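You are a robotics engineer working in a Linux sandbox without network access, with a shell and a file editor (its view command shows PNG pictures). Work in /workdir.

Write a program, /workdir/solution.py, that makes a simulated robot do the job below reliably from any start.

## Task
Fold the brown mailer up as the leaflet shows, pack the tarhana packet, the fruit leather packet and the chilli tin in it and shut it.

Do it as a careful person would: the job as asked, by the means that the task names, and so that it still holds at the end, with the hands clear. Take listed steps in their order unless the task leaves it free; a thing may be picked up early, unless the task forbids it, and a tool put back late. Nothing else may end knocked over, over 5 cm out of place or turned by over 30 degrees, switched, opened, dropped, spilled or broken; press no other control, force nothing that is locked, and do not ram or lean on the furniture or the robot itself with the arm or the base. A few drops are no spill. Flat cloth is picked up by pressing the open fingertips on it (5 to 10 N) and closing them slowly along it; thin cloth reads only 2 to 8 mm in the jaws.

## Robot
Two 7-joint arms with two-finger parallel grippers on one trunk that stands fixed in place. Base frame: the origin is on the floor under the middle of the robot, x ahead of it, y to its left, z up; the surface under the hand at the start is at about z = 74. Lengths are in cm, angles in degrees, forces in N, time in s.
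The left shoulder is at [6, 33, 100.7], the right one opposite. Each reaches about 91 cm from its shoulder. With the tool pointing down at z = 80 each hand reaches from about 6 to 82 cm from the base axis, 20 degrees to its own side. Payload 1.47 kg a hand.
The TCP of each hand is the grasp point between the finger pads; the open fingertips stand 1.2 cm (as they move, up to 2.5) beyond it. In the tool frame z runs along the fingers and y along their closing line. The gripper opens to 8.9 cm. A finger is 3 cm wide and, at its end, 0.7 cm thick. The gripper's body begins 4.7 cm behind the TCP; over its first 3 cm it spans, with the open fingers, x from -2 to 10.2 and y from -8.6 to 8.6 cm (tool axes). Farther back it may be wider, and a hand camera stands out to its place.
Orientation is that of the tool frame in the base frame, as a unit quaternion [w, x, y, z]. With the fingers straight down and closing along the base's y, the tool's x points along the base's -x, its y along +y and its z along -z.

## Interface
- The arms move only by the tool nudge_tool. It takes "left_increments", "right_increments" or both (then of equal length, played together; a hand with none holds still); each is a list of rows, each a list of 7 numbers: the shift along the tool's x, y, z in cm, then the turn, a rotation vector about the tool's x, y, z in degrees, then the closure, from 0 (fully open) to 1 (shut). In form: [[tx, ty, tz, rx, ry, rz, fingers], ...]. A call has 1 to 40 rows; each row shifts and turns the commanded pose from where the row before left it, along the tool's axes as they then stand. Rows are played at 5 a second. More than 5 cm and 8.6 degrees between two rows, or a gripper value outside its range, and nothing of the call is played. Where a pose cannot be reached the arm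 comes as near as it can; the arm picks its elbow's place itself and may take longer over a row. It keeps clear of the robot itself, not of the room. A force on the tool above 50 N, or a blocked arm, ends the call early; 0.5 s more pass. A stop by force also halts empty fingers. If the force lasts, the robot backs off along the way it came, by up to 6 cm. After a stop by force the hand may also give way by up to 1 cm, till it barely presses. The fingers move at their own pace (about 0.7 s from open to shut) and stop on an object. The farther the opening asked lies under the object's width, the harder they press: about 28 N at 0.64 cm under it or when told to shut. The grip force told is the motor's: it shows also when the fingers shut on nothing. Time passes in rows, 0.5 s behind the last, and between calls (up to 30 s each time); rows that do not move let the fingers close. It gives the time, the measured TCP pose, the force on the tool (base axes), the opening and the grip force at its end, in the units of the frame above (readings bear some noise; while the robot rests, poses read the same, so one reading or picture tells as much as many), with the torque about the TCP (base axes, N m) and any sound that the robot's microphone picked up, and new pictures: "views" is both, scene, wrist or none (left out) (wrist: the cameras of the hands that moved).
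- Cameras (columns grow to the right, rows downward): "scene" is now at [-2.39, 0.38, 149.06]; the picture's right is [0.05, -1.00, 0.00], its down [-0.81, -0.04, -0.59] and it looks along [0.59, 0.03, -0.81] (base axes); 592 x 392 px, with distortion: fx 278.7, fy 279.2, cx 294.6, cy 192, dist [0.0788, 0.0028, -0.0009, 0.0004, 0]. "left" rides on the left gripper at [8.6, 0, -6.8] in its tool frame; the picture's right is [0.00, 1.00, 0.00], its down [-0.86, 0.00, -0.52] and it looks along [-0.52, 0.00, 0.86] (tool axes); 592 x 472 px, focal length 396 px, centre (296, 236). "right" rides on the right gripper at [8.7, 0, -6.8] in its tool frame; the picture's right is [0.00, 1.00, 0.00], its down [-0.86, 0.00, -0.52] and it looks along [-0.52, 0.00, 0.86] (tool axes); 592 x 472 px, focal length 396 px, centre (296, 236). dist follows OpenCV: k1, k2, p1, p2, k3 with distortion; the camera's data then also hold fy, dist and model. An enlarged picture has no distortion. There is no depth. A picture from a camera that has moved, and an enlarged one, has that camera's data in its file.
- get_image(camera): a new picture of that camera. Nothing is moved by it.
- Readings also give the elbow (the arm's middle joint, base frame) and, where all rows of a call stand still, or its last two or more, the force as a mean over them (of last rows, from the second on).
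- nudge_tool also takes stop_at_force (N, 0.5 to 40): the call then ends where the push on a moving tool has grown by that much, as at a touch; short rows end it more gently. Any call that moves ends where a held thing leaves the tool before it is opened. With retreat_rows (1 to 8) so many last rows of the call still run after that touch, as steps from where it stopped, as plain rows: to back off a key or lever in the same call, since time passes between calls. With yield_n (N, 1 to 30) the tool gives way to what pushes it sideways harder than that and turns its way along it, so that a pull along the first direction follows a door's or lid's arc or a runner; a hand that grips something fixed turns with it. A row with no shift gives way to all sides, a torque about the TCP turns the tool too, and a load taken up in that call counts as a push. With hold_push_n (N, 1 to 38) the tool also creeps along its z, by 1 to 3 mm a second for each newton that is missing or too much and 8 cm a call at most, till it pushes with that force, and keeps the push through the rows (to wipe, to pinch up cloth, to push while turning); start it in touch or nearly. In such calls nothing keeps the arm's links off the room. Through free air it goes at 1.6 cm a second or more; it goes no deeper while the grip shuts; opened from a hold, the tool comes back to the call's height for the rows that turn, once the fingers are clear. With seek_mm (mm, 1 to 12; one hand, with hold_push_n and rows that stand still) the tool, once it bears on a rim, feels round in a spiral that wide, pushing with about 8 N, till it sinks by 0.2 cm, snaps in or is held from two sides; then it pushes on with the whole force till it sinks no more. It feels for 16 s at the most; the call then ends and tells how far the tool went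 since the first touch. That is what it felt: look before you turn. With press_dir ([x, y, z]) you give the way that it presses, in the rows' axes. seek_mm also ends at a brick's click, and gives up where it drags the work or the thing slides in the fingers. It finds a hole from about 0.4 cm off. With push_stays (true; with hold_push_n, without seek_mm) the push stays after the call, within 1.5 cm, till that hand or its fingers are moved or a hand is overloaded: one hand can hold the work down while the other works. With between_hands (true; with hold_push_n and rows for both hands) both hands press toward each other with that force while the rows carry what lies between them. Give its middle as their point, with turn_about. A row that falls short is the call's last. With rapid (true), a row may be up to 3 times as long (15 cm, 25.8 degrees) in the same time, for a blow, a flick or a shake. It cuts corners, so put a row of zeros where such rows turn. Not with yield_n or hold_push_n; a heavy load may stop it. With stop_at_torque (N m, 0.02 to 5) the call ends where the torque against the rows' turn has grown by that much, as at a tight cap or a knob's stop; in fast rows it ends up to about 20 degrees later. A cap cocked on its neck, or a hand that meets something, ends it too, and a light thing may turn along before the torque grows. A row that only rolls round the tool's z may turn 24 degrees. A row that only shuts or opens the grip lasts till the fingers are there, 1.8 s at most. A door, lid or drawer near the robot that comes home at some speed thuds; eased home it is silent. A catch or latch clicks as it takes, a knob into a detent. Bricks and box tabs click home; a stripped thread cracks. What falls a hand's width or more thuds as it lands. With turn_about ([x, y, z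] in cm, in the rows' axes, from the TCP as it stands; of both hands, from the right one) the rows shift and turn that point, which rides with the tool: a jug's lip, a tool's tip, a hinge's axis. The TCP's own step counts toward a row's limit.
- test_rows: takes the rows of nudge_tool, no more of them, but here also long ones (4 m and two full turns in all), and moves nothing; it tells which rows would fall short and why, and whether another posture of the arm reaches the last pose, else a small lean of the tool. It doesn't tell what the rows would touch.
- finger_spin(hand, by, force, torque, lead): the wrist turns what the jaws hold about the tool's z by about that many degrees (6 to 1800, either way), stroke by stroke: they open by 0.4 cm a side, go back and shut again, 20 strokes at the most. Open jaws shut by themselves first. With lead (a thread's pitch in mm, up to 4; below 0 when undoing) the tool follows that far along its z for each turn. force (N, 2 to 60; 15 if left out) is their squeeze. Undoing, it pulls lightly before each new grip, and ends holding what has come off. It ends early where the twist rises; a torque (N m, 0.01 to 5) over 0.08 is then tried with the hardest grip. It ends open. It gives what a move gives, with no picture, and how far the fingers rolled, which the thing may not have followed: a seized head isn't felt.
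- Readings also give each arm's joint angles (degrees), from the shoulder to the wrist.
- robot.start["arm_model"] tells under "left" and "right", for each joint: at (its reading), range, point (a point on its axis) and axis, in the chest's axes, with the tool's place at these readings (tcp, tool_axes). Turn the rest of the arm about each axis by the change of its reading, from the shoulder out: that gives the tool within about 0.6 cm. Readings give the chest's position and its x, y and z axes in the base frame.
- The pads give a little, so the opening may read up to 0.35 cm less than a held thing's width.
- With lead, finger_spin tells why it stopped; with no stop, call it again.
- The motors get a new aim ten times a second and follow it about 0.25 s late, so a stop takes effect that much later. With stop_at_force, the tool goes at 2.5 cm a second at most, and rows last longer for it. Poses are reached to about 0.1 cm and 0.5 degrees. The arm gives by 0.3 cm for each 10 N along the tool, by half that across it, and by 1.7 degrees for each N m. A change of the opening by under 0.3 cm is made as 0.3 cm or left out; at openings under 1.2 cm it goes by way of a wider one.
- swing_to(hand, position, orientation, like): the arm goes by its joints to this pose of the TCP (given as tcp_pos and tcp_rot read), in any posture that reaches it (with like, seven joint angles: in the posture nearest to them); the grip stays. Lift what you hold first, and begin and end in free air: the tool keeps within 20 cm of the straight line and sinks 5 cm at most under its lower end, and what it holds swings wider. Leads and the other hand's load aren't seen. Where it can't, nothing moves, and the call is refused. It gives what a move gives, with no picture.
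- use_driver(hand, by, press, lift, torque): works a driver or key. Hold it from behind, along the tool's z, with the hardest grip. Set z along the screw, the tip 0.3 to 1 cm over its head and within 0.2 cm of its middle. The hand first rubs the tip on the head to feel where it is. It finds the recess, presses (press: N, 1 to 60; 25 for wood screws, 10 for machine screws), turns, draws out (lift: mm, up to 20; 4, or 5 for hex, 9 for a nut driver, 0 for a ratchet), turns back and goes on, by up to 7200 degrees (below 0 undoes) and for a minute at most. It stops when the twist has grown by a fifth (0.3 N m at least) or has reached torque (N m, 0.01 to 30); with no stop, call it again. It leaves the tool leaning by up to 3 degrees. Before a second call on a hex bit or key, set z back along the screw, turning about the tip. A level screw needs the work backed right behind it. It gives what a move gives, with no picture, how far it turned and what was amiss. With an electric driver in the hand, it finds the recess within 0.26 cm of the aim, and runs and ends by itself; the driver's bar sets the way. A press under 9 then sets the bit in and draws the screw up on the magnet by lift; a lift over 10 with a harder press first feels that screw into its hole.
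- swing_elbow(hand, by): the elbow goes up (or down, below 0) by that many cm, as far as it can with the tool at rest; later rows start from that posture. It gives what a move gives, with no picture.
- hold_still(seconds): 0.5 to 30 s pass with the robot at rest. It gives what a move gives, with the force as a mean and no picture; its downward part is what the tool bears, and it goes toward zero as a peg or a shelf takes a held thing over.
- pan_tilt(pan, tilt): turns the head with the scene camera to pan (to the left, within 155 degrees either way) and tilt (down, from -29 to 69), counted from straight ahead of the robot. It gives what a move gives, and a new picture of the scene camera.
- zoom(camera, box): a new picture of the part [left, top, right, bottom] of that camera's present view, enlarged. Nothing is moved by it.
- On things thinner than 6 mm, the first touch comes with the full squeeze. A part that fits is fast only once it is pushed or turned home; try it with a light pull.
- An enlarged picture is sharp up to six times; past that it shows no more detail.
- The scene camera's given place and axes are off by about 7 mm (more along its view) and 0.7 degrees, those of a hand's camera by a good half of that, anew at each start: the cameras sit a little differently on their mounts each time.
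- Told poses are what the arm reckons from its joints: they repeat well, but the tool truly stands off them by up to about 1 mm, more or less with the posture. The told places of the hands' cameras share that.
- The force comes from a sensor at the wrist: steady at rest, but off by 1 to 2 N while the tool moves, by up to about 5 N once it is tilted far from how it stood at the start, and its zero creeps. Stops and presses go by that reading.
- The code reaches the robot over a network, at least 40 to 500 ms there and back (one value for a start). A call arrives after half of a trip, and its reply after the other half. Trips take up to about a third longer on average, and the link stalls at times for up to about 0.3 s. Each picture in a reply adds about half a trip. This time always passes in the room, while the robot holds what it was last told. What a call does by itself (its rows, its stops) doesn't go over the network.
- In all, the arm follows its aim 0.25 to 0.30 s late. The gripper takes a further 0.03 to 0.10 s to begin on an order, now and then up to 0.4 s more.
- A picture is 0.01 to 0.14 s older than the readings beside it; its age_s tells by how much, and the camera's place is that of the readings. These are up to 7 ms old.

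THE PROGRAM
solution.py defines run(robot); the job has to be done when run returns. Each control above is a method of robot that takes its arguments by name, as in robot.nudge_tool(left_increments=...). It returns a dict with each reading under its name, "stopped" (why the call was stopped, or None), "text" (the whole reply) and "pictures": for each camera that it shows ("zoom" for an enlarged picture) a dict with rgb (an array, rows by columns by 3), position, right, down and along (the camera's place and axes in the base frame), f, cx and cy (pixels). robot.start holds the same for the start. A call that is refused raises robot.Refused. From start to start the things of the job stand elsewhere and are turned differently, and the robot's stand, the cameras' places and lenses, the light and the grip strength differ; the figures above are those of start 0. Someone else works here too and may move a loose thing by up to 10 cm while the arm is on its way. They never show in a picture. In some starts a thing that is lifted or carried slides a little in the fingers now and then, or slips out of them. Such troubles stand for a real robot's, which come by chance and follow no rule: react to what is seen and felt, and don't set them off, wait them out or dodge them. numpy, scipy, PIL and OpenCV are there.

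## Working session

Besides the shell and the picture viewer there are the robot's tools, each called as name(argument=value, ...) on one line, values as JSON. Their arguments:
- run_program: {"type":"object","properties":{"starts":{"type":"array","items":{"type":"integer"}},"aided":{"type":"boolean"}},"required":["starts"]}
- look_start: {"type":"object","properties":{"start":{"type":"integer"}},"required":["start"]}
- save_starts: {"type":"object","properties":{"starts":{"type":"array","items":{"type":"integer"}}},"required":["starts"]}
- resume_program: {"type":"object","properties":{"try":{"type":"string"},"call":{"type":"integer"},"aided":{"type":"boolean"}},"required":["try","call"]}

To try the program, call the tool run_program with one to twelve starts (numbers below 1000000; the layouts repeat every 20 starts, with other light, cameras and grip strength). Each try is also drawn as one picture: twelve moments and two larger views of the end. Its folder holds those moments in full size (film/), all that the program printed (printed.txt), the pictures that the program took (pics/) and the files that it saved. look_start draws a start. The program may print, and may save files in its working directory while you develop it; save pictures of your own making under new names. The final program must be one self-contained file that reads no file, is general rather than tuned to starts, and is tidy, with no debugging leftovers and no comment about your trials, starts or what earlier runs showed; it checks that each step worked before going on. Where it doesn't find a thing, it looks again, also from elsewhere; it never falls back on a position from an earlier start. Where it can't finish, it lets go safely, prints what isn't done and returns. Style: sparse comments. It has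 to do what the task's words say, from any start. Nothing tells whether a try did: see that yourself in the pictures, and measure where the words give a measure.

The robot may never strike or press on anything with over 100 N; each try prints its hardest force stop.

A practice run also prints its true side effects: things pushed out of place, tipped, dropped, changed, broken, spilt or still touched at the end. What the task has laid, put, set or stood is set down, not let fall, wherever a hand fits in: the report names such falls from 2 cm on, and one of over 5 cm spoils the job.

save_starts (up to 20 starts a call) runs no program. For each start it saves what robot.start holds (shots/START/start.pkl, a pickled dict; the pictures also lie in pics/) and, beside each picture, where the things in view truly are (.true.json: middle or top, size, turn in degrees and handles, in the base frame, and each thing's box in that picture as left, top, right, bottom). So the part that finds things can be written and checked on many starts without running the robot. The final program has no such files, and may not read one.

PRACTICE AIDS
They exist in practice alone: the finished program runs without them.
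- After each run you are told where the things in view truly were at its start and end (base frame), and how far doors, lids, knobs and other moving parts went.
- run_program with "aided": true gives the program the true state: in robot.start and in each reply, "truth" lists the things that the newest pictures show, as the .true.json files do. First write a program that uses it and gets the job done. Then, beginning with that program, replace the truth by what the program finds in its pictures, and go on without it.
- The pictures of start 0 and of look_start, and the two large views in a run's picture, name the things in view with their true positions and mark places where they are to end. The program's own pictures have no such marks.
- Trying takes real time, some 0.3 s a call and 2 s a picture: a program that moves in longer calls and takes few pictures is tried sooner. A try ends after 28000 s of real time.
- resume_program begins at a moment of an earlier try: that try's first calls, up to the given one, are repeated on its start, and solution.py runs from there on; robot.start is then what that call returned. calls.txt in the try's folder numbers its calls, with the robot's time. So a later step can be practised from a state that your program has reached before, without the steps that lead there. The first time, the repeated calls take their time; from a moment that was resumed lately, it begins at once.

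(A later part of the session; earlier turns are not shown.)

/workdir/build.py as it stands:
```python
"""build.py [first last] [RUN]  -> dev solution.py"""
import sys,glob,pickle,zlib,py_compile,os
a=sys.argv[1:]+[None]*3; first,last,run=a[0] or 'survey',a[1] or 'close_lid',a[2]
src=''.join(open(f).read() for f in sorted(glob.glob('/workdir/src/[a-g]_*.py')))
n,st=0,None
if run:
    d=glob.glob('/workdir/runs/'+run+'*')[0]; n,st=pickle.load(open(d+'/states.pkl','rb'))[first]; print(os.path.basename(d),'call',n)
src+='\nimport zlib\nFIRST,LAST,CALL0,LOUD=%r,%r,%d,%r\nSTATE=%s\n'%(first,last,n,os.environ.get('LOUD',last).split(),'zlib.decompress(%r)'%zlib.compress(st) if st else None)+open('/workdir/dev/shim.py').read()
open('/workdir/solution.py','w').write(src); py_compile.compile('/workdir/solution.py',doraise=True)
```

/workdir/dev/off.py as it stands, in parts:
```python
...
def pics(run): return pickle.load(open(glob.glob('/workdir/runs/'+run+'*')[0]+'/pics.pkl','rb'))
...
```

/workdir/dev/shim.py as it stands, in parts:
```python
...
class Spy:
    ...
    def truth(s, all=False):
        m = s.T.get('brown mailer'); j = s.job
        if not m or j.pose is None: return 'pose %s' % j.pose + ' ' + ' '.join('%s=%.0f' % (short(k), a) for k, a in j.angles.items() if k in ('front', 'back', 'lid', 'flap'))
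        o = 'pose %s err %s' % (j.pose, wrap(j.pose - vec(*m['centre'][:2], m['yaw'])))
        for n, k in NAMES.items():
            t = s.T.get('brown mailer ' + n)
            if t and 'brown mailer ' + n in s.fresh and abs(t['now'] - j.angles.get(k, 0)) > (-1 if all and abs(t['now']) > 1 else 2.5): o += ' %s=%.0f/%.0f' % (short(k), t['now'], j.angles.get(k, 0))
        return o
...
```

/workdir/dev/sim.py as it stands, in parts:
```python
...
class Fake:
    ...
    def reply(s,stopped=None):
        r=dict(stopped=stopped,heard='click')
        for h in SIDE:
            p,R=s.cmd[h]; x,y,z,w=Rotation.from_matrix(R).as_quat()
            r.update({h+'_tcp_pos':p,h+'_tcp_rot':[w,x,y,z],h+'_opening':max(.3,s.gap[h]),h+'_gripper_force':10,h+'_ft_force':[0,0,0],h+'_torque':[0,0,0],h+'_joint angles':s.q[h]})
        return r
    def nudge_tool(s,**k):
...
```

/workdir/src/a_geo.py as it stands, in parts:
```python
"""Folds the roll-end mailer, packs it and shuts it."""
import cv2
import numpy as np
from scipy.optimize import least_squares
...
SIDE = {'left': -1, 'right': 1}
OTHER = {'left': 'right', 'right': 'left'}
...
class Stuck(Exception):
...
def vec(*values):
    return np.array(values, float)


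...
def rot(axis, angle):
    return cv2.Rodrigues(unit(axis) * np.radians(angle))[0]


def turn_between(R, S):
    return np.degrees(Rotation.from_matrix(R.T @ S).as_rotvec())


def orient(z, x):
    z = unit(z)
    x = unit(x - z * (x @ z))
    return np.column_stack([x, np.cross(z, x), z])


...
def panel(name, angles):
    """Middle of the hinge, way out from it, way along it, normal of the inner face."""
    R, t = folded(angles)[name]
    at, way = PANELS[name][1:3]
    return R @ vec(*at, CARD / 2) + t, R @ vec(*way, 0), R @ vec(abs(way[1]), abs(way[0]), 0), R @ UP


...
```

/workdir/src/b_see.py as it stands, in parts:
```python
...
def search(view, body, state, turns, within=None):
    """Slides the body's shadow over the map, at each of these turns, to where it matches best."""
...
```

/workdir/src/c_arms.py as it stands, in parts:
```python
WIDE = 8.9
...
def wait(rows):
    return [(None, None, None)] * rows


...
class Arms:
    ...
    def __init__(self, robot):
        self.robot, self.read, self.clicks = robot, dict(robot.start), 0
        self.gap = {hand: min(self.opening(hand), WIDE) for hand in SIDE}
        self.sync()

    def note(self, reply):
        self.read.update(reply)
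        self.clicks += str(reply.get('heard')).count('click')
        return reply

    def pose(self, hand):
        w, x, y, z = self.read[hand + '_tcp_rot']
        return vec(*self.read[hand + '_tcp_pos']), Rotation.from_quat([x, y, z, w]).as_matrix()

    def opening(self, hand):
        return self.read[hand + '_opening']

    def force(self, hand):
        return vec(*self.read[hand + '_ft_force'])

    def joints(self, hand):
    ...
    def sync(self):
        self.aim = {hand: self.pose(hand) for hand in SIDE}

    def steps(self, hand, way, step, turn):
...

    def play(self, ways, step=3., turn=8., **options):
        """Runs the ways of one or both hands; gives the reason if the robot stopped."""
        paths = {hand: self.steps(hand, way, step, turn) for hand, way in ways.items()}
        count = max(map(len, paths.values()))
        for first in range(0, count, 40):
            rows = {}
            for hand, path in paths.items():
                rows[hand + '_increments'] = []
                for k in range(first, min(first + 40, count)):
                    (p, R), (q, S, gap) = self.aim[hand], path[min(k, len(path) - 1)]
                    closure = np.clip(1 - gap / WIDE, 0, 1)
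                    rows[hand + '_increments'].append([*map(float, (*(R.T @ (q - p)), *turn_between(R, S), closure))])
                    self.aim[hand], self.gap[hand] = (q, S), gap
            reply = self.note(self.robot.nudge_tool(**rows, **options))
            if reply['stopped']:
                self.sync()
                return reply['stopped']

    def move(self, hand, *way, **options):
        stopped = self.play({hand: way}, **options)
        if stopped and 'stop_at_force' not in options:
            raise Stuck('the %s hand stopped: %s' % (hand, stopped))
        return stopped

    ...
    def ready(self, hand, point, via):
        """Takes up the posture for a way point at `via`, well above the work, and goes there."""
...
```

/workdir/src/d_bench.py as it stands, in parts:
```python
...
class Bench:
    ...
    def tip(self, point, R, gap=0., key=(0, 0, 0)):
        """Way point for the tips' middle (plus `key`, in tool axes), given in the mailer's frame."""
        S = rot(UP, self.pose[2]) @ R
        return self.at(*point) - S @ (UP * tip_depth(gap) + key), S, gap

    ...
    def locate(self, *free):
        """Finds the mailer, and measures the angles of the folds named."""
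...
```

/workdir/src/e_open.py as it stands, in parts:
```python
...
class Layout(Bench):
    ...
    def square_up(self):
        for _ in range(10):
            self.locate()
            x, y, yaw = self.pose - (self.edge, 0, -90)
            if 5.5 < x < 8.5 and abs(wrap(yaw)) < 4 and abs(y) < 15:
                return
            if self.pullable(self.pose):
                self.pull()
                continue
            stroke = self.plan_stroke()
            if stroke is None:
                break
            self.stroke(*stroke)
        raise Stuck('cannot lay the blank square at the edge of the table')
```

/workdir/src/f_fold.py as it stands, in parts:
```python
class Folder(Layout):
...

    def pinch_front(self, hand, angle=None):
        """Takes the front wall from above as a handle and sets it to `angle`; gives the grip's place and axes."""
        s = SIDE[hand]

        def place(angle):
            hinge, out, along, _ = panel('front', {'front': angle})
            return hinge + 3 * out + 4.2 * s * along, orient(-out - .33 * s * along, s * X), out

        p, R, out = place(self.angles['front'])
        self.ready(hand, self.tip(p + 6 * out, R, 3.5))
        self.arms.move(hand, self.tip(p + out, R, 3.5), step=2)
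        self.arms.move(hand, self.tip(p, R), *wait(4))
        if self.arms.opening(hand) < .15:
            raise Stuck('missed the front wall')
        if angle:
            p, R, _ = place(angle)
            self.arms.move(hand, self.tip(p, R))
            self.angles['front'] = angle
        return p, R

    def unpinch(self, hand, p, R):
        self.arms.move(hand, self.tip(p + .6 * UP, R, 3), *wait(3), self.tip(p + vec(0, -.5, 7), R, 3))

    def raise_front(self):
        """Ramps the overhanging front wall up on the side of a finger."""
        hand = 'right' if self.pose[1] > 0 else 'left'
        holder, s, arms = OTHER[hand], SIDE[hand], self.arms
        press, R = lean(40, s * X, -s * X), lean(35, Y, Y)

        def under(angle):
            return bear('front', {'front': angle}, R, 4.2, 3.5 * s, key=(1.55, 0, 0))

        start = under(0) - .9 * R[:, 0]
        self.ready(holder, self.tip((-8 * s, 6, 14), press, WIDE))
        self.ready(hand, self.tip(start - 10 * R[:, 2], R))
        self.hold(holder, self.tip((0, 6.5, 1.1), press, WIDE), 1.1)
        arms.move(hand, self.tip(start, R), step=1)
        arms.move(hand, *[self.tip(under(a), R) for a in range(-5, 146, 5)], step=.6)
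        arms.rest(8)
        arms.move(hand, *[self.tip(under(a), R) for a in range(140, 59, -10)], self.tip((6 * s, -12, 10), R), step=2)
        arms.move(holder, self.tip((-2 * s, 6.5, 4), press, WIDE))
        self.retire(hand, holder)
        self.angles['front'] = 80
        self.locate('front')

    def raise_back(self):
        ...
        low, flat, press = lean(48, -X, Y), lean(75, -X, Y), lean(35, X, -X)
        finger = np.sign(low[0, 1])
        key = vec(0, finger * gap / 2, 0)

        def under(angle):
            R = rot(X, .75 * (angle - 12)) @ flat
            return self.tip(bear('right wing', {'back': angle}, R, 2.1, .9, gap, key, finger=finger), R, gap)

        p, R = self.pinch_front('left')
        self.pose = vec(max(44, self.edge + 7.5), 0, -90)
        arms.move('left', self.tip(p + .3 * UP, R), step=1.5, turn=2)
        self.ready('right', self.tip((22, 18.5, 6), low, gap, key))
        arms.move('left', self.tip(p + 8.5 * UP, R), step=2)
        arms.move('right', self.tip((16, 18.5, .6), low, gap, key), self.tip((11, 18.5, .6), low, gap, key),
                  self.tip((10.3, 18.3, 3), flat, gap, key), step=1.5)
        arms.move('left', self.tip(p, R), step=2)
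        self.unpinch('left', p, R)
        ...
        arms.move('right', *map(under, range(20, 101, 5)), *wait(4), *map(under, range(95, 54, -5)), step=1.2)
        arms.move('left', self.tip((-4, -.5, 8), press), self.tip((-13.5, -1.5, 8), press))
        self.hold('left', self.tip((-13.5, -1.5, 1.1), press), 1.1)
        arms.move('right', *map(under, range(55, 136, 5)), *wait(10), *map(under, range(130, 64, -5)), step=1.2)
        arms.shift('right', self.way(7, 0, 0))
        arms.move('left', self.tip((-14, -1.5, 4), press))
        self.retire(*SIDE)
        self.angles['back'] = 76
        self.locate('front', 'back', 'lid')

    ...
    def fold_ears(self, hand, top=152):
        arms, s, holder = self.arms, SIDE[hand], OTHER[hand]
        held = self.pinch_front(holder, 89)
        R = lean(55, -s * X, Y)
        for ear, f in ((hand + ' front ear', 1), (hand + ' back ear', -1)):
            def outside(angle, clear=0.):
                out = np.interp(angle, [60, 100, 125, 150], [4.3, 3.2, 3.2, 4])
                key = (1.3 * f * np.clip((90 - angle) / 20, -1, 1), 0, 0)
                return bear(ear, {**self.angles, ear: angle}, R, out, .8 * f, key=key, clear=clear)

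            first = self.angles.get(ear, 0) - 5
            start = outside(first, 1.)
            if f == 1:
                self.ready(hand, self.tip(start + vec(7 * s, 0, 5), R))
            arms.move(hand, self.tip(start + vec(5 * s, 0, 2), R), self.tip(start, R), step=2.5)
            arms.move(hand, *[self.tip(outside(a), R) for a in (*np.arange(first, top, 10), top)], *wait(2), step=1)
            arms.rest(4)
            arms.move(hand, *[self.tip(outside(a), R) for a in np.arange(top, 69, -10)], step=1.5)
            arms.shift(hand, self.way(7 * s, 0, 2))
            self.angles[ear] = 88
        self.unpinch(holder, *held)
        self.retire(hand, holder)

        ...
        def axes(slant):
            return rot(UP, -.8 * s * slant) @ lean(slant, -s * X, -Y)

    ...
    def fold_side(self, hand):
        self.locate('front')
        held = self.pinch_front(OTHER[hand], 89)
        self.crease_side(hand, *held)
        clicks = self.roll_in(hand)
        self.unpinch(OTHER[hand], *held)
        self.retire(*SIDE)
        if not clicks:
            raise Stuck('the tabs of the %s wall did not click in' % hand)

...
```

```bash
cd /workdir && python3 - <<'E'
p='src/c_arms.py'; s=open(p).read()
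s=s.replace('''                self.sync()
                return reply['stopped']

''','''                self.sync()
                return reply['stopped']
            short = [hand for hand in paths if self.lags(hand)]
            if short:
                self.aim.update({hand: self.pose(hand) for hand in short})
                if not again:
                    raise Stuck('the %s hand fell short of its way' % short[0])
                return self.play({hand: path[min(k, len(path) - 1):] for hand, path in paths.items()},
                                 min(step, 1), turn, False, **options)

    def lags(self, hand):
        """Whether the hand stands farther from its aim than the arm's give explains."""
        (p, R), (q, S) = self.aim[hand], self.pose(hand)
        return (np.linalg.norm(p - q) > .7 + np.linalg.norm(self.force(hand)) / 18
                or np.linalg.norm(turn_between(R, S)) > 6)

''')
s=s.replace("def play(self, ways, step=3., turn=8., **options):","def play(self, ways, step=3., turn=8., again=True, **options):")
open(p,'w').write(s)
p='src/f_fold.py'; s=open(p).read()
a=s.index("    def pinch_front"); b=s.index("    def unpinch")
s=s[:a]+'''    def pinch_front(self, hand, angle=89, along=6., slant=.18):
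        """Takes the front wall from above as a handle, holding it at `angle`; gives the grip's place and axes."""
        s = SIDE[hand]
        hinge, out, _, _ = panel('front', {'front': angle})
        p, R = hinge + 3 * out + along * s * X, orient(-out - slant * s * X, s * X)
        early = panel('front', {'front': self.angles['front']})[1] - out
        self.ready(hand, self.tip(p + 6 * out + 5 * early, R, 4))
        self.arms.move(hand, self.tip(p + .5 * out + 4 * early, R, 4), step=2)
        self.arms.move(hand, self.tip(p, R), *wait(4))
        if self.arms.opening(hand) < .15:
            raise Stuck('missed the front wall')
        self.angles['front'] = angle
        return p, R

'''+s[b:]
s=s.replace("p, R = self.pinch_front('left')","p, R = self.pinch_front('left', 80, 4.2, -.15)")
s=s.replace("self.pinch_front(holder, 89)","self.pinch_front(holder)").replace("self.pinch_front(OTHER[hand], 89)","self.pinch_front(OTHER[hand])")
s=s.replace("self.tip(p + vec(0, -.5, 7), R, 3))","self.tip(p + vec(0, -.5, 7), R, 3))\n        self.angles['front'] = min(self.angles['front'], 84)")
s=s.replace("self.locate('front')","self.locate()").replace("self.locate('front', ","self.locate(")
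s=s.replace("R = rot(X, .75 * (angle - 12)) @ flat","R = rot(X, min(.75 * (angle - 12), 72)) @ flat")
open(p,'w').write(s)
E
python3 dev/sim.py 44,55.5 0 raise_front sides v | grep 'pinch\|raise_back'| grep -v 'ready\|retire'; LOUD='raise_front raise_back back ears sides pack_all wings crease_flap close_lid' python3 build.py raise_front close_lid 046_start12
```

```text
  raise_back  pinch_front              l J4 138 J5  -29.. -22 J6   36..  41 J7  156.. 162 err 0.0 jump 3
  raise_back  raise_back               l J4 145 J5  -29..  75 J6   25..  48 J7   40.. 162 err 0.0 jump 17
  raise_back  raise_back               r J4 153 J5   53..  97 J6   51..  76 J7 -154.. -37 err 0.0 jump 7
  raise_back  unpinch                  l J4 137 J5  -28.. -18 J6   37..  46 J7  153.. 161 err 0.0 jump 4
  ears        pinch_front              r J4 147 J5   15..  16 J6   22..  30 J7  114.. 115 err 0.0 jump 4
  ears        unpinch                  r J4 146 J5   15..  16 J6   24..  36 J7  114.. 115 err 0.0 jump 4
  ears        pinch_front              l J4 146 J5   15..  16 J6   22..  30 J7  114.. 115 err 0.0 jump 4
  ears        unpinch                  l J4 146 J5   15..  16 J6   24..  36 J7  114.. 115 err 0.0 jump 4
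  sides       pinch_front              l J4 146 J5   15..  16 J6   22..  30 J7  114.. 115 err 0.0 jump 4
  sides       unpinch                  l J4 146 J5   15..  16 J6   24..  36 J7  114.. 115 err 0.0 jump 4
  sides       pinch_front              r J4 146 J5   15..  16 J6   22..  30 J7  114.. 115 err 0.0 jump 4
  sides       unpinch                  r J4 146 J5   15..  16 J6   24..  36 J7  114.. 115 err 0.0 jump 4
  raise_back  pinch_front              l J4 120 J5  -27.. -24 J6   39..  44 J7  147.. 150 err 0.0 jump 2
  raise_back  raise_back               l J4 123 J5  -27..  42 J6   25..  50 J7   61.. 150 err 0.0 jump 12
  raise_back  raise_back               r J4 132 J5   48..  92 J6   61..  75 J7 -145.. -22 err 0.0 jump 8
  raise_back  unpinch                  l J4 119 J5  -26.. -22 J6   40..  48 J7  145.. 149 err 0.0 jump 3
  ears        pinch_front              r J4 126 J5   10..  10 J6   30..  36 J7  110.. 111 err 0.0 jump 3
  ears        unpinch                  r J4 125 J5   10..  10 J6   31..  40 J7  110.. 112 err 0.0 jump 3
  ears        pinch_front              l J4 126 J5   10..  10 J6   30..  36 J7  110.. 111 err 0.0 jump 3
  ears        unpinch                  l J4 125 J5   10..  10 J6   31..  40 J7  110.. 112 err 0.0 jump 3
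  sides       pinch_front              l J4 126 J5   10..  10 J6   30..  36 J7  110.. 111 err 0.0 jump 3
  sides       unpinch                  l J4 125 J5   10..  10 J6   31..  40 J7  110.. 112 err 0.0 jump 3
  sides       pinch_front              r J4 126 J5   10..  10 J6   30..  36 J7  110.. 111 err 0.0 jump 3
  sides       unpinch                  r J4 125 J5   10..  10 J6   31..  40 J7  110.. 112 err 0.0 jump 3
046_start12 call 91
```

```bash
cd /workdir && sed -i "s/'left', 80, 4.2, -.15)/'left', 82, 4.2, 0)/" src/f_fold.py && python3 dev/sim.py 37.5,44,55.5 -13,0,13 raise_back raise_back v | grep 'x \|pinch_front  \|raise_back  *l J' | paste - - - | sed 's/raise_back//g; s/  */ /g'; LOUD='raise_front raise_back back ears sides pack_all wings crease_flap close_lid' python3 build.py raise_front close_lid 046_start12
```

```text
x 37.5 y -13.0	 pinch_front l J4 128 J5 -21.. -17 J6 33.. 39 J7 165.. 168 err 0.0 jump 3	 l J4 146 J5 -21.. 78 J6 25.. 42 J7 39.. 166 err 0.0 jump 17
x 37.5 y 0.0	 pinch_front l J4 152 J5 -15.. -4 J6 24.. 32 J7 146.. 155 err 0.0 jump 6	 l J4 150 J5 -21.. 73 J6 23.. 42 J7 41.. 154 err 0.0 jump 16
x 37.5 y 13.0	 pinch_front l J4 170 J5 16.. 19 J6 21.. 34 J7 113.. 115 err 0.0 jump 6	 l J4 167 J5 -33.. 60 J6 13.. 42 J7 47.. 160 err 0.0 jump 13
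x 44.0 y -13.0	 pinch_front l J4 121 J5 -18.. -16 J6 34.. 40 J7 157.. 159 err 0.0 jump 2	 l J4 145 J5 -18.. 78 J6 25.. 42 J7 39.. 158 err 0.0 jump 17
x 44.0 y 0.0	 pinch_front l J4 143 J5 -19.. -11 J6 25.. 32 J7 144.. 150 err 0.0 jump 4	 l J4 145 J5 -20.. 74 J6 25.. 42 J7 41.. 150 err 0.0 jump 16
x 44.0 y 13.0	 pinch_front l J4 160 J5 -1.. 8 J6 19.. 29 J7 114.. 120 err 0.0 jump 5	 l J4 158 J5 -27.. 65 J6 18.. 42 J7 44.. 155 err 0.0 jump 15
x 55.5 y -13.0	 pinch_front l J4 103 J5 -14.. -13 J6 40.. 44 J7 145.. 146 err 0.0 jump 2	 l J4 124 J5 -14.. 50 J6 28.. 44 J7 56.. 145 err 0.0 jump 12
x 55.5 y 0.0	 pinch_front l J4 125 J5 -16.. -13 J6 30.. 36 J7 136.. 138 err 0.0 jump 3	 l J4 124 J5 -16.. 45 J6 26.. 42 J7 59.. 138 err 0.0 jump 12
x 55.5 y 13.0	 pinch_front l J4 139 J5 -13.. -8 J6 24.. 30 J7 118.. 122 err 0.0 jump 3	 l J4 137 J5 -20.. 38 J6 23.. 43 J7 64.. 140 err 0.0 jump 11
046_start12 call 91
```

resume_program(try="046_start12", call=91, aided=true)

```text
start 12: the program ran to its end; ended at 560 s after 159 calls; force stops 0; side effects: pc box front is still touched; pc box left side is still touched; pc box left inner is still touched; picture: runs/047_start12/film.png
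truly, at the start (base frame, cm): brown mailer middle [56.4, -12.8, 74.1], turned -153.0 degrees; tarhana packet middle [69.7, 14.5, 75.4], turned -177.0 degrees; brown mailer inside top [56.5, -13.2, 74.3], turned -153.0 degrees; fruit leather packet middle [52.9, 24.4, 75.0], turned -66.0 degrees; chilli tin middle [49.7, -45.9, 75.5], turned -147.0 degrees; brown mailer right back ear middle [50.0, -26.0, 74.1], turned to 0.0 degrees (shut 90.0, open 0.0); brown mailer right lid wing middle [55.5, -33.3, 74.1], turned to 0.0 degrees (shut 90.0, open 0.0); brown mailer front wall middle [52.3, -4.9, 74.1], turned to 0.0 degrees (shut 90.0, open 0.0); brown mailer right wall top middle [42.9, -19.8, 74.1], turned to 0.0 degrees (shut 90.0, open 0.0); brown mailer right inner wall middle [40.2, -21.2, 74.1], turned to 0.0 degrees (shut 90.0, open 0.0); brown mailer right outer wall middle [45.6, -18.4, 74.1], turned to 0.0 degrees (shut 90.0, open 0.0); brown mailer left front ear middle [62.7, 0.4, 74.1], turned to -0.0 degrees (shut 90.0, open 0.0); brown mailer lid middle [64.5, -28.5, 74.1], turned to -0.0 degrees (shut 90.0, open 0.0); brown mailer back wall middle [60.5, -20.7, 74.1], turned to -0.0 degrees (shut 90.0, open 0.0); brown mailer right front ear middle [41.9, -10.4, 74.1], turned to -0.0 degrees (shut 90.0, open 0.0); brown mailer tuck flap middle [68.3, -35.9, 74.1], turned to -0.0 degrees (shut 90.0, open 0.0)
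truly, at the end (base frame, cm): brown mailer middle [44.1, 0.6, 74.2], turned -93.0 degrees; tarhana packet middle [62.4, 40.4, 75.4], turned -153.0 degrees; brown mailer inside top [44.5, 0.6, 74.3], turned -93.0 degrees; fruit leather packet middle [49.5, 41.0, 75.0], turned -46.0 degrees; chilli tin middle [47.0, -47.4, 75.5], turned -151.0 degrees; brown mailer left inner wall middle [44.5, 8.1, 77.1], turned to 56.2 degrees (shut 90.0, open 0.0); brown mailer left outer wall middle [44.6, 9.9, 76.9], turned to 89.2 degrees (shut 90.0, open 0.0); brown mailer left wall top middle [44.6, 9.6, 79.6], turned to 98.3 degrees (shut 90.0, open 0.0); brown mailer left front ear middle [41.1, 9.8, 76.8], turned to 89.5 degrees (shut 90.0, open 0.0); brown mailer left back ear middle [48.1, 9.4, 76.9], turned to 89.5 degrees (shut 90.0, open 0.0); brown mailer right front ear middle [40.2, -8.2, 76.8], turned to 89.5 degrees (shut 90.0, open 0.0); brown mailer right wall top middle [43.7, -8.4, 79.7], turned to 84.7 degrees (shut 90.0, open 0.0); brown mailer front wall middle [37.9, 0.9, 76.9], turned to 89.0 degrees (shut 90.0, open 0.0); brown mailer right inner wall middle [43.7, -8.0, 77.0], turned to 94.5 degrees (shut 90.0, open 0.0); brown mailer right outer wall middle [43.6, -8.8, 76.9], turned to 89.5 degrees (shut 90.0, open 0.0); brown mailer back wall middle [50.4, 0.3, 76.9], turned to 88.2 degrees (shut 90.0, open 0.0)
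truly, parts that move: brown mailer right back ear turns from 90 (shut) to 0 (open) degrees: 0 at the start, -51.2 to 150.3 on the way, 89.5 at the end; brown mailer right lid wing turns from 90 (shut) to 0 (open) degrees: 0 at the start, 0 to 11.9 on the way, 1.3 at the end; brown mailer front wall turns from 90 (shut) to 0 (open) degrees: 0 at the start, 0 to 138.5 on the way, 89 at the end; brown mailer right wall top turns from 90 (shut) to 0 (open) degrees: 0 at the start, 0 to 98.9 on the way, 84.7 at the end; brown mailer right inner wall turns from 90 (shut) to 0 (open) degrees: 0 at the start, 0 to 109.2 on the way, 94.5 at the end; brown mailer right outer wall turns from 90 (shut) to 0 (open) degrees: 0 at the start, 0 to 90.4 on the way, 89.5 at the end; brown mailer left front ear turns from 90 (shut) to 0 (open) degrees: -0 at the start, -8 to 151.1 on the way, 89.5 at the end; brown mailer lid turns from 90 (shut) to 0 (open) degrees: -0 at the start, -0 to 5 on the way, 0.4 at the end
[109 212s] == raise_front pose [ 44.8  -5.7 -90.4] err [-0.2  0.  -0.4]
[136 275s] == raise_back pose [ 44.    0.4 -92.8] err [-0.1  0.  -0.8]
[148 304s]     back/overbend_back r e [ 0.7 -0.1  1.4] F [ 4.1 -5.3 19.5] o 0.0 22.3 [ 33  28   8 109  -6  42  48] OFF
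[155 323s] == back pose [ 44.2   0.5 -92.2] err [-0.2  0.1 -0.2] lbe=-24/-35 rbe=-24/-35
[199 429s] == ears pose [ 44.2   0.5 -92.5] err [-0.   0.1 -0.5] lbe=85/88
[250 560s] STOP fold_side/roll_in stopped in row 16 (left hand): the held thing left the tool; the commanded pose is now the measured one
[250 560s] FAILED sides Stuck('the left hand stopped: stopped in row 16 (left hand): the held thing left the tool; the commanded pose is now the measured one') sides:1150/fold_side:1137/w:1343/roll_in:1122/move:464 pose [ 44.1   0.6 -92.7] err [-0.   0.   0.3] lo=89/52 lt=98/35 li=56/25 rt=85/90 ri=94/90
```

```bash
cd /workdir && sed -n '/== raise_back/,/== back/p;/== ears/,$p' runs/047_start12/log.txt | grep -v 'ready/ready\|retire' | cut -c1-130
```

```text
[136 275s] == raise_back pose [ 44.    0.4 -92.8] err [-0.1  0.  -0.8]
[143 288s]     overbend_back/hold/touch l e [-0.   0.1 -0.1] F [-0.1  0.4 -0.2] o 0.0 22.3 [  3  11  11 142  62  37  46] 
[144 289s]     overbend_back/hold/touch l e [-0.1  0.1  0.6] F [ 0.1  0.4 -0.1] o 0.0 22.1 [  3  13  11 142  63  36  45] 
[145 290s]     overbend_back/hold l e [ 0.  -0.1  1. ] F [-9.3  1.5 27.6] o 0.0 22.2 [  3  13  11 142  63  36  44] 
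[146 299s]     back/overbend_back r e [-0.  -0.1  0.1] F [1.1 0.  1.4] o 0.0 22.0 [ 33  27   8 108  -6  46  47] 
[147 301s]     back/overbend_back r e [ 0.3 -0.1  0.4] F [4.7 0.4 3.9] o 0.0 22.4 [ 33  28   8 108  -6  44  47] 
[148 304s]     back/overbend_back r e [ 0.7 -0.1  1.4] F [ 4.1 -5.3 19.5] o 0.0 22.3 [ 33  28   8 109  -6  42  48] OFF
[150 317s]     back/overbend_back r e [-0.1  0.   0.1] F [ 0.   0.4 -0.9] o 0.0 22.7 [ 29  15   5 103 -16  49  46] 
[151 318s]     back/overbend_back r e [-0.1 -0.1  0.1] F [ 0.1  0.4 -1. ] o 0.0 22.2 [ 29  13   6  97 -14  57  44] 
[152 319s]     back/overbend_back l e [-0.1  0.1  0. ] F [-0.3  0.1 -0.5] o 0.0 22.5 [  2   8  10 143  59  40  49] 
[155 323s] locate pose [ 44.2   0.5 -92.2] err [-0.2  0.1 -0.2] lbe=-24/-35 rbe=-24/-35 rw=1/0
[155 323s] == back pose [ 44.2   0.5 -92.2] err [-0.2  0.1 -0.2] lbe=-24/-35 rbe=-24/-35
[199 429s] == ears pose [ 44.2   0.5 -92.5] err [-0.   0.1 -0.5] lbe=85/88
[200 429s] locate pose [ 44.2   0.5 -92.8] err [-0.   0.1 -0.8] lfe=88/88 lbe=85/88 rfe=88/88 rbe=88/88 rw=1/0
[204 435s]     sides/fold_side/pinch_front l e [ 0.1 -0.1  0. ] F [ 0.2  0.  -0.4] o 4.0 0.1 [ 18   4  19 146  16  24 110] 
[205 436s]     sides/fold_side/pinch_front l e [ 0.1 -0.1 -0. ] F [ 0.1  0.  -0.2] o 0.28 25.1 [ 18   5  19 146  15  23 110] 
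[209 445s]     sides/fold_side/crease_side l e [ 0.  0. -0.] F [ 0.2 -0.1 -0.3] o 0.28 25.2 [ 17  -1  19 145  16  30 110] 
[210 448s]     sides/fold_side/crease_side r e [ 0.  -0.1 -0.1] F [1.4 0.6 2.1] o 4.52 0.2 [ -5  10   8 148  73  46 122] 
[211 449s]     sides/fold_side/crease_side l e [-0.  0. -0.] F [-0.3  0.2  0.8] o 0.28 25.1 [ 18   5  19 146  16  23 110] 
[212 458s]     sides/fold_side/crease_side r e [ 0.1 -0.2  0.1] F [ 1.3 -0.9  5.7] o 4.52 0.0 [  8   7  20 142  81  36 139] 
[213 459s]     sides/fold_side/crease_side r e [ 0.1 -0.1  0.1] F [0.8 0.  5.2] o 4.48 0.1 [  8   7  20 142  82  36 139] 
[214 463s]     sides/fold_side/crease_side r e [ 0.  -0.1 -0. ] F [1.4 0.6 2. ] o 4.52 0.0 [ -1  -3  12 149  70  48 138] 
[215 464s]     fold_side/crease_side r e [-0.  -0.1 -0. ] F [1.3 0.5 1.9] o 4.52 0.1 [ -5 -11   7 149  60  56 143] 
[219 475s]     fold_side/roll_in r e [-0.  0. -0.] F [ 0.4 -0.1  0.4] o 6.24 0.0 [  17   -5    3  148   20   32 -164] 
[220 481s]     fold_side/roll_in r e [ 0.  -0.   0.1] F [0.2 0.4 2.1] o 6.29 0.2 [  23    6   10  141   18   26 -151] 
[221 485s]     fold_side/roll_in r e [ 0.  -0.   0.1] F [0.2 1.3 1.8] o 3.04 0.5 [  28   16    6  133   -3   31 -141] 
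[222 488s]     fold_side/roll_in r e [0.  0.1 0.2] F [-1.1  1.7  5.9] o 0.92 19.3 [  28   15    6  134   -3   31 -142] 
[223 491s]     fold_side/roll_in r e [ 0.1 -0.1 -0. ] F [ 0.  -0.2  0.1] o 0.0 19.8 [  26    7    8  134   -1   39 -142] 
[224 494s] heard click, click fold_side/roll_in
[224 494s]     fold_side/roll_in r e [0.1 0.  1.4] F [-0.2 -1.   1.3] o 0.0 20.0 [  26    8    8  134   -2   38 -142] 
[225 495s]     fold_side/roll_in r e [-0.  -0.1 -0.1] F [-0.3  0.1  0.2] o 0.0 20.4 [  26    4    8  133   -1   43 -143] 
[225 495s] roll_in ['right'] 2
[226 497s]     sides/fold_side/unpinch l e [ 0.   0.  -0.1] F [-0.1  0.1 -0.4] o 3.0 0.0 [ 17  -7  19 144  17  37 110] 
[229 501s] locate pose [ 44.1   0.6 -92.7] err [-0.1  0.  -0.7] lfe=88/88 rfe=90/88 rbe=90/88 ro=90/90 rt=85/90 ri=94/90 rw=1/0
[233 512s]     sides/fold_side/pinch_front r e [0.  0.  0.1] F [ 0.2 -0.2  0.3] o 4.0 0.0 [ 19   4  21 146  14  22 120] 
[234 514s]     sides/fold_side/pinch_front r e [0.1 0.1 0.1] F [0.1 0.  0.3] o 0.28 25.2 [ 19   6  20 146  13  22 120] 
[238 520s]     sides/fold_side/crease_side r e [ 0.1 -0.   0. ] F [ 0.1 -0.2 -0.2] o 0.28 25.4 [ 18   0  21 145  15  29 120] 
[239 522s]     sides/fold_side/crease_side l e [-0.1  0.1  0. ] F [-0.3  0.3 -0.3] o 4.48 0.2 [ -6  14   5 142  65  50 122] 
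[240 524s]     sides/fold_side/crease_side r e [ 0.  -0.   0.1] F [ 1.1 -0.4  2.1] o 0.28 25.2 [ 19   6  20 146  14  21 120] 
[241 533s]     sides/fold_side/crease_side l e [-0.1  0.1  0. ] F [-0.5  1.4  2.6] o 4.48 0.1 [  7   8  17 140  74  41 138] 
[242 534s]     sides/fold_side/crease_side l e [-0.1  0.1  0. ] F [-0.3  1.3  2.2] o 4.48 0.0 [  7   8  17 140  74  41 138] 
[243 538s]     sides/fold_side/crease_side l e [-0.1  0.1  0. ] F [-0.4  0.3 -0.4] o 4.48 0.0 [ -1   1   8 144  63  52 136] 
[244 539s]     fold_side/crease_side l e [-0.1  0.1 -0. ] F [-0.5  0.1 -0.7] o 4.48 0.1 [ -5  -5   4 143  55  61 140] 
[248 551s]     fold_side/roll_in l e [ 0.  -0.  -0.1] F [ 0.   0.1 -0.3] o 6.2 0.0 [  16   -2    2  145   20   34 -172] 
[249 556s]     fold_side/roll_in l e [ 0. -0.  0.] F [ 0.2 -0.1  0.7] o 6.2 0.5 [  22    6    9  140   19   28 -159] 
[250 560s] STOP fold_side/roll_in stopped in row 16 (left hand): the held thing left the tool; the commanded pose is now the measu
[250 560s]     fold_side/roll_in l e [-0.  -0.1  0. ] F [-0.3 -0.6  1.1] o 3.04 0.5 [  28   16    5  133   -2   32 -148] 
[250 560s] FAILED sides Stuck('the left hand stopped: stopped in row 16 (left hand): the held thing left the tool; the commanded p
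```

```bash
cd /workdir && python3 - <<'E'
p='src/c_arms.py'; s=open(p).read()
a=s.index("    def play(self"); b=s.index("    def lags(self")
s=s[:a]+'''    def play(self, ways, step=3., turn=8., spare=3, **options):
        """Runs the ways of one or both hands; gives the reason if a force stopped them."""
        paths = {hand: self.steps(hand, way, step, turn) for hand, way in ways.items()}
        count = max(map(len, paths.values()))
        for first in range(0, count, 40):
            rows, last = {}, min(first + 40, count) - 1
            for hand, path in paths.items():
                rows[hand + '_increments'] = []
                for k in range(first, last + 1):
                    (p, R), (q, S, gap) = self.aim[hand], path[min(k, len(path) - 1)]
                    closure = np.clip(1 - gap / WIDE, 0, 1)
                    rows[hand + '_increments'].append([*map(float, (*(R.T @ (q - p)), *turn_between(R, S), closure))])
                    self.aim[hand], self.gap[hand] = (q, S), gap
            aims = {hand: [(*self.aim[hand], None)] for hand in SIDE}
            stopped = self.note(self.robot.nudge_tool(**rows, **options))['stopped']
            short = [hand for hand in paths if self.lags(hand)]
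            if stopped:
                self.sync()
                row = re.search(r'row (\\d+)', stopped)
                last = min(last, first + int(row.group(1)) - 1) if row else last
                self.gap.update({hand: path[min(last, len(path) - 1)][2] for hand, path in paths.items()})
                if 'left the tool' not in stopped or not spare:
                    return stopped
            elif short:
                self.aim.update({hand: self.pose(hand) for hand in short})
                if not spare:
                    raise Stuck('the %s hand fell short of its way' % short[0])
            if stopped or short:
                aims.update({hand: path[min(last, len(path) - 1):] for hand, path in paths.items()})
                return self.play(aims, min(step, 1.5) + .01, turn, spare - 1, **options)

'''+s[b:]
open(p,'w').write(s)
p='src/a_geo.py'; s=open(p).read()
s=s.replace("import cv2\n","import re\n\nimport cv2\n"); open(p,'w').write(s)
p='dev/shim.py'; s=open(p).read()
s=s.replace("> (-1 if all and abs(t['now']) > 1 else 2.5)","> (-1 if all and abs(t['now']) > 1 or k in ('back', 'lid') and t['now'] > 5 else 2.5)"); open(p,'w').write(s)
E
LOUD='sides pack_all wings crease_flap close_lid' python3 build.py sides close_lid 047_start12
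```

```text
047_start12 call 199
```

resume_program(try="047_start12", call=199, aided=true)

```text
start 12: the program ran to its end; ended at 507 s after 30 calls; force stops 0; side effects: none; picture: runs/048_start12/film.png
truly, at the start (base frame, cm): brown mailer middle [56.4, -12.8, 74.1], turned -153.0 degrees; tarhana packet middle [69.7, 14.5, 75.4], turned -177.0 degrees; brown mailer inside top [56.5, -13.2, 74.3], turned -153.0 degrees; fruit leather packet middle [52.9, 24.4, 75.0], turned -66.0 degrees; chilli tin middle [49.7, -45.9, 75.5], turned -147.0 degrees; brown mailer right back ear middle [50.0, -26.0, 74.1], turned to 0.0 degrees (shut 90.0, open 0.0); brown mailer right lid wing middle [55.5, -33.3, 74.1], turned to 0.0 degrees (shut 90.0, open 0.0); brown mailer front wall middle [52.3, -4.9, 74.1], turned to 0.0 degrees (shut 90.0, open 0.0); brown mailer right wall top middle [42.9, -19.8, 74.1], turned to 0.0 degrees (shut 90.0, open 0.0); brown mailer right inner wall middle [40.2, -21.2, 74.1], turned to 0.0 degrees (shut 90.0, open 0.0); brown mailer right outer wall middle [45.6, -18.4, 74.1], turned to 0.0 degrees (shut 90.0, open 0.0); brown mailer left front ear middle [62.7, 0.4, 74.1], turned to -0.0 degrees (shut 90.0, open 0.0); brown mailer lid middle [64.5, -28.5, 74.1], turned to -0.0 degrees (shut 90.0, open 0.0); brown mailer back wall middle [60.5, -20.7, 74.1], turned to -0.0 degrees (shut 90.0, open 0.0); brown mailer right front ear middle [41.9, -10.4, 74.1], turned to -0.0 degrees (shut 90.0, open 0.0); brown mailer tuck flap middle [68.3, -35.9, 74.1], turned to -0.0 degrees (shut 90.0, open 0.0)
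truly, at the end (base frame, cm): brown mailer middle [44.2, 0.4, 74.1], turned -93.0 degrees; tarhana packet middle [62.4, 40.4, 75.4], turned -153.0 degrees; brown mailer inside top [44.6, 0.3, 74.3], turned -93.0 degrees; fruit leather packet middle [49.5, 41.0, 75.0], turned -46.0 degrees; chilli tin middle [47.0, -47.4, 75.5], turned -151.0 degrees; brown mailer right lid wing middle [50.5, -10.2, 85.8], turned to 1.3 degrees (shut 90.0, open 0.0); brown mailer left lid wing middle [51.7, 10.2, 85.8], turned to 0.0 degrees (shut 90.0, open 0.0); brown mailer right inner wall middle [43.6, -11.1, 80.2], turned to 46.5 degrees (shut 90.0, open 0.0); brown mailer right wall top middle [43.5, -13.1, 78.1], turned to 52.0 degrees (shut 90.0, open 0.0); brown mailer tuck flap middle [51.6, 0.0, 94.0], turned to 0.1 degrees (shut 90.0, open 0.0); brown mailer left inner wall middle [45.2, 18.5, 74.3], turned to 0.3 degrees (shut 90.0, open 0.0); brown mailer right outer wall middle [43.6, -11.1, 75.9], turned to 40.1 degrees (shut 90.0, open 0.0); brown mailer left front ear middle [40.9, 9.7, 77.1], turned to 86.8 degrees (shut 90.0, open 0.0); brown mailer right front ear middle [39.9, -8.5, 77.1], turned to 88.5 degrees (shut 90.0, open 0.0); brown mailer left wall top middle [45.0, 15.5, 74.2], turned to 0.0 degrees (shut 90.0, open 0.0); brown mailer right back ear middle [47.3, -8.9, 77.0], turned to 87.5 degrees (shut 90.0, open 0.0)
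truly, parts that move: brown mailer right back ear turns from 90 (shut) to 0 (open) degrees: 0 at the start, -50 to 150.4 on the way, 87.5 at the end; brown mailer right lid wing turns from 90 (shut) to 0 (open) degrees: 0 at the start, 0 to 11.9 on the way, 1.3 at the end; brown mailer front wall turns from 90 (shut) to 0 (open) degrees: 0 at the start, 0 to 138.5 on the way, 82.1 at the end; brown mailer right wall top turns from 90 (shut) to 0 (open) degrees: 0 at the start, 0 to 98.4 on the way, 52 at the end; brown mailer right inner wall turns from 90 (shut) to 0 (open) degrees: 0 at the start, 0 to 91.3 on the way, 46.5 at the end; brown mailer right outer wall turns from 90 (shut) to 0 (open) degrees: 0 at the start, 0 to 90.4 on the way, 40.1 at the end; brown mailer left front ear turns from 90 (shut) to 0 (open) degrees: -0 at the start, -8 to 149.8 on the way, 86.8 at the end; brown mailer lid turns from 90 (shut) to 0 (open) degrees: -0 at the start, -0 to 5 on the way, 0.4 at the end
[229 507s] FAILED sides Stuck('the tabs of the right wall did not click in') sides:1158/fold_side:1149 pose [ 44.3   0.5 -92.8] err [0.1 0.1 0.2] ro=40/90 rt=52/90 ri=46/90
```

```bash
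cd /workdir && cat runs/048_start12/log.txt | grep -v 'ready/ready\|retire' | cut -c1-150; python3 -c "
import pickle
for r in('047',):
  s=pickle.load(open('runs/%s_start12/states.pkl'%r,'rb'));print(pickle.loads(s['sides'][1])['angles'])"
```

```text
[201 433s] locate pose [ 44.3   0.5 -92.8] err [-0.   0.  -0.8] lfe=87/88 lbe=85/88 rfe=88/88 rbe=88/88 rw=1/0
[205 440s]     sides/fold_side/pinch_front l e [ 0.1 -0.   0.1] F [ 0.2 -0.1 -0.1] o 4.0 0.1 [ 18   4  19 146  16  24 109] 
[206 442s]     sides/fold_side/pinch_front l e [ 0.1 -0.   0.2] F [-0.5  0.3  2.8] o 0.28 25.3 [ 18   5  19 146  16  23 110] 
[210 451s]     sides/fold_side/crease_side l e [-0.  -0.  -0.1] F [ 0.   0.1 -0.5] o 0.28 24.9 [ 18  -1  19 145  16  30 110] 
[211 454s]     sides/fold_side/crease_side r e [-0.  -0.  -0.1] F [1.2 0.6 2. ] o 4.52 0.0 [ -4  10   7 148  74  46 121] 
[212 455s]     sides/fold_side/crease_side l e [ 0.  -0.1  0.2] F [-0.9 -0.3  5.9] o 0.28 25.5 [ 18   5  19 146  17  24 108] 
[213 464s]     sides/fold_side/crease_side r e [ 0.  -0.1  0.1] F [ 1.8 -0.6  5.4] o 4.48 0.1 [  9   7  19 142  82  36 138] 
[214 465s]     sides/fold_side/crease_side r e [ 0.  -0.1  0. ] F [ 1.9 -0.3  4.8] o 4.48 0.1 [  9   7  19 142  82  36 138] 
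[215 469s]     sides/fold_side/crease_side r e [-0.1 -0.  -0. ] F [1.  0.7 2. ] o 4.52 0.1 [  0  -3  11 149  70  48 138] 
[216 470s]     fold_side/crease_side r e [-0.1 -0.  -0. ] F [1.  0.7 1.9] o 4.52 0.0 [ -4 -11   6 149  60  56 143] 
[220 481s]     fold_side/roll_in r e [-0.  0.  0.] F [0.2 0.1 0.2] o 6.24 0.0 [  17   -5    4  148   20   32 -164] 
[221 488s]     fold_side/roll_in r e [-0.   0.   0.1] F [1.3 0.  1.6] o 6.29 0.3 [  22    6   10  141   18   25 -150] 
[222 491s]     fold_side/roll_in r e [ 0.2 -0.1  0.2] F [ 0.7 -1.   3.3] o 3.0 1.7 [  28   16    6  133   -3   31 -141] 
[223 494s]     fold_side/roll_in r e [0.1 0.2 0.3] F [-0.6  0.8  6. ] o 1.81 21.4 [  27   15    7  134   -2   30 -142] 
[224 498s]     fold_side/roll_in r e [-0.  0.  0.] F [0.6 0.2 0.8] o 0.0 22.5 [  26    7    8  134   -1   39 -142] 
[225 501s]     fold_side/roll_in r e [0.  0.2 1.3] F [-1.1  0.5  3.7] o 0.0 22.2 [  26    8    8  134   -1   38 -142] 
[226 502s]     fold_side/roll_in r e [-0.  -0.2 -0.1] F [-0.2 -0.2 -0.4] o 0.0 23.0 [  26    4    8  133   -1   43 -142] 
[226 502s] roll_in ['right'] 0
[227 504s]     sides/fold_side/unpinch l e [0.  0.1 0. ] F [ 0.   0.  -0.5] o 3.0 0.1 [ 18  -7  18 144  17  37 110] 
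[229 507s] FAILED sides Stuck('the tabs of the right wall did not click in') sides:1158/fold_side:1149 pose [ 44.3   0.5 -92.8] err [0.1 0.1 0.2] ro=4
{'front': 84, 'back': np.float64(86.05613019477538), 'lid': np.float64(-0.9403293223161353), 'left back ear': 88, 'right back ear': 88, 'left front ear': 88, 'right front ear': 88}
```

```bash
cd /workdir && sed -n '/^def back2\|^def over/,/^def ears\|^def ear/p' dev/steps.py | head -30; cat > /tmp/a.py <<'E'
exec(open('/workdir/dev/off.py').read())
for p in pics('047_start12'):
    print(p['n'],p['stage'],[(t['name'][13:],t['now']) for t in p['truth'] if t['name'][13:] in('back wall','lid','front wall')])
E
python3 /tmp/a.py; ls runs/047_start12/film; sed -n '145,152p' runs/047_start12/calls.txt | cut -c1-150; grep -h -i "back wall turns" runs/04[0-3]*/*.txt | head -3 | cut -c1-100
```

```text
def overfold(b,tops):
    Rh=lean(35,(1,0),[-1,0,0]); R=lean(0,(0,1),[0,1,0]); key=(-1.4,0,0)
    def at(a,r):
        H,e,l,n=panel('B',{'B':a}); Q=(fingers()-A(*key))@R.T; Q=Q[r+Q@e<22.2]
        return b.tip(H+r*e-2.5*l-n*((Q@n).max()+.15),R,1,key)
    stage(b,'right',b.tip((14,24,17),R,1))
    hold(b,'left',(-13.5,-1.5,1.1),Rh,1)
    b.go(right=[b.tip((12,26,12),R,1),b.tip((-2.5,26,12),R,1)]); b.look('behind','right')
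    b.go(right=[at(a,np.interp(a,[45,90],[21,20.3])) for a in range(35,126,5)],step=2); b.look('125','right',pic=True)
    b.go(right=[at(125,12),at(128,4.6)]+[at(a,4.6) for a in (132,136,140)],step=1.5); b.look('direct','right',('scene','right'),pic=True)
    for top in tops:
        b.go(right=[at(a,4.6) for a in np.arange(140,top+1,2)],step=.3); b.take(b.r.hold_still(seconds=6)); b.look('top%d'%top,'right',('scene','right'))
        b.go(right=[at(a,4.6) for a in np.arange(top,127,-4)]+[at(125,12),at(125,20.3)]+[at(a,20.3) for a in range(120,69,-5)],step=2); b.look('free',None,('scene','right'))
        if top!=tops[-1]: b.go(right=[at(a,20.3) for a in range(75,126,5)]+[at(125,12),at(128,4.6)]+[at(a,4.6) for a in (132,136,140)],step=2)
    b.go(right=[b.tip((0,17,26),R,1),b.tip((20,10,26),R,1)])
    b.go(left=[b.tip((-14,-1.5,4),Rh,1),b.tip((-20,0,12),Rh,1)]); b.look('back free',pic=True); b.frame()
def ears(b,h,ang,top=152):
92 start [('front wall', 0.0)]
109 raise_front [('front wall', 81.7)]
136 raise_back []
155 back []
156 ears []
178 ears []
200 sides []
229 sides []
00_0s.png
01_25s.png
02_55s.png
03_84s.png
04_109s.png
05_139s.png
06_167s.png
07_219s.png
08_273s.png
09_361s.png
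10_448s.png
11_560s.png
145 290.5 s nudge_tool
146 299.2 s nudge_tool
147 300.7 s nudge_tool
148 303.9 s nudge_tool
149 310.7 s hold_still
150 317.0 s nudge_tool
151 318.1 s nudge_tool
152 319.1 s nudge_tool
```

```bash
cd /workdir && grep -n "^def " dev/steps.py dev/pack.py dev/lid.py | cut -c1-80; sed -n '/^def back(/,/^def ears/p' dev/steps.py | tail -32
```

```text
dev/steps.py:2:def clos(o): return 1 - o / 8.9
dev/steps.py:3:def front(b):
dev/steps.py:14:def pinch_front(b,h,a,to=None):
dev/steps.py:24:def unpinch(b,h,p,R,away=True):
dev/steps.py:26:def back(b,xc):
dev/steps.py:45:def overfold(b,tops):
dev/steps.py:61:def ears(b,h,ang,top=152):
dev/steps.py:72:def roll(b,h,p,Rp):
dev/steps.py:84:def tuck_in(b,h):
dev/pack.py:1:def spin_to(b,h,p,R,turn):
dev/pack.py:6:def goto(b,h,p,R,g=None,**o):
dev/pack.py:11:def pack(b,h,name,width,tipw,u,v,push,zt):
dev/pack.py:37:def press_wall(b,h,v,d):
dev/pack.py:39:def pack_all(b):
dev/lid.py:2:def pinch_lid(b,h,depth=1.0,al=25):
dev/lid.py:7:def let_lid(b,h,p,R):
dev/lid.py:9:def wing(b,h,top=157):
dev/lid.py:18:def flap(b,p,R):
dev/lid.py:30:def straddle(b,a,f,pitch,r=3.4,o=None,sl=None):
dev/lid.py:36:def shut(b):
    b.c=A(xc,b.c[1],74)
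    stage(b,'right',b.tip((22,18.5,6),R0,g,key))
    b.go(left=[b.tip(p+A(0,0,8.5),R)],step=2)
    b.go(right=[b.tip((16,18.5,.6),R0,g,key),b.tip((11,18.5,.6),R0,g,key),b.tip((10.3,18.3,3),R1,g,key)],step=1.5)
    b.go(left=[b.tip(p,R)],step=2)
    unpinch(b,'left',p,R,False)
    Rh=lean(35,(1,0),[-1,0,0])
    b.go(left=[b.tip((-2,-.5,9),Rh,1)]); b.go(left=[b.tip((-2,-.5,3),Rh,1)]);b.go(left=[b.tip((-2,-.5,.1),Rh,1)],step=.4)
    def at(a):
        R=rot([1,0,0],.75*(a-12))@R1
        return b.tip(bear('rw',{'B':a},R,2.1,.9,g,key,only=k),R,g)
    for a0,a1 in ((20,30),(35,60),(65,100)):
        b.go(right=[at(x) for x in np.arange(a0,a1+1,5)]+[(None,None)]*2,step=1.2)
    b.go(right=[at(x) for x in np.arange(100,44,-5)],step=1.5); b.rel('right',(7,0,0))
    b.go(left=[b.tip((-4,-.5,8),Rh,1),b.tip((-15,-1.5,8),Rh,1)]); b.look('back up'); b.frame()
def overfold(b,tops):
    Rh=lean(35,(1,0),[-1,0,0]); R=lean(0,(0,1),[0,1,0]); key=(-1.4,0,0)
    def at(a,r):
        H,e,l,n=panel('B',{'B':a}); Q=(fingers()-A(*key))@R.T; Q=Q[r+Q@e<22.2]
        return b.tip(H+r*e-2.5*l-n*((Q@n).max()+.15),R,1,key)
    stage(b,'right',b.tip((14,24,17),R,1))
    hold(b,'left',(-13.5,-1.5,1.1),Rh,1)
    b.go(right=[b.tip((12,26,12),R,1),b.tip((-2.5,26,12),R,1)]); b.look('behind','right')
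    b.go(right=[at(a,np.interp(a,[45,90],[21,20.3])) for a in range(35,126,5)],step=2); b.look('125','right',pic=True)
    b.go(right=[at(125,12),at(128,4.6)]+[at(a,4.6) for a in (132,136,140)],step=1.5); b.look('direct','right',('scene','right'),pic=True)
    for top in tops:
        b.go(right=[at(a,4.6) for a in np.arange(140,top+1,2)],step=.3); b.take(b.r.hold_still(seconds=6)); b.look('top%d'%top,'right',('scene','right'))
        b.go(right=[at(a,4.6) for a in np.arange(top,127,-4)]+[at(125,12),at(125,20.3)]+[at(a,20.3) for a in range(120,69,-5)],step=2); b.look('free',None,('scene','right'))
        if top!=tops[-1]: b.go(right=[at(a,20.3) for a in range(75,126,5)]+[at(125,12),at(128,4.6)]+[at(a,4.6) for a in (132,136,140)],step=2)
    b.go(right=[b.tip((0,17,26),R,1),b.tip((20,10,26),R,1)])
    b.go(left=[b.tip((-14,-1.5,4),Rh,1),b.tip((-20,0,12),Rh,1)]); b.look('back free',pic=True); b.frame()
def ears(b,h,ang,top=152):
```

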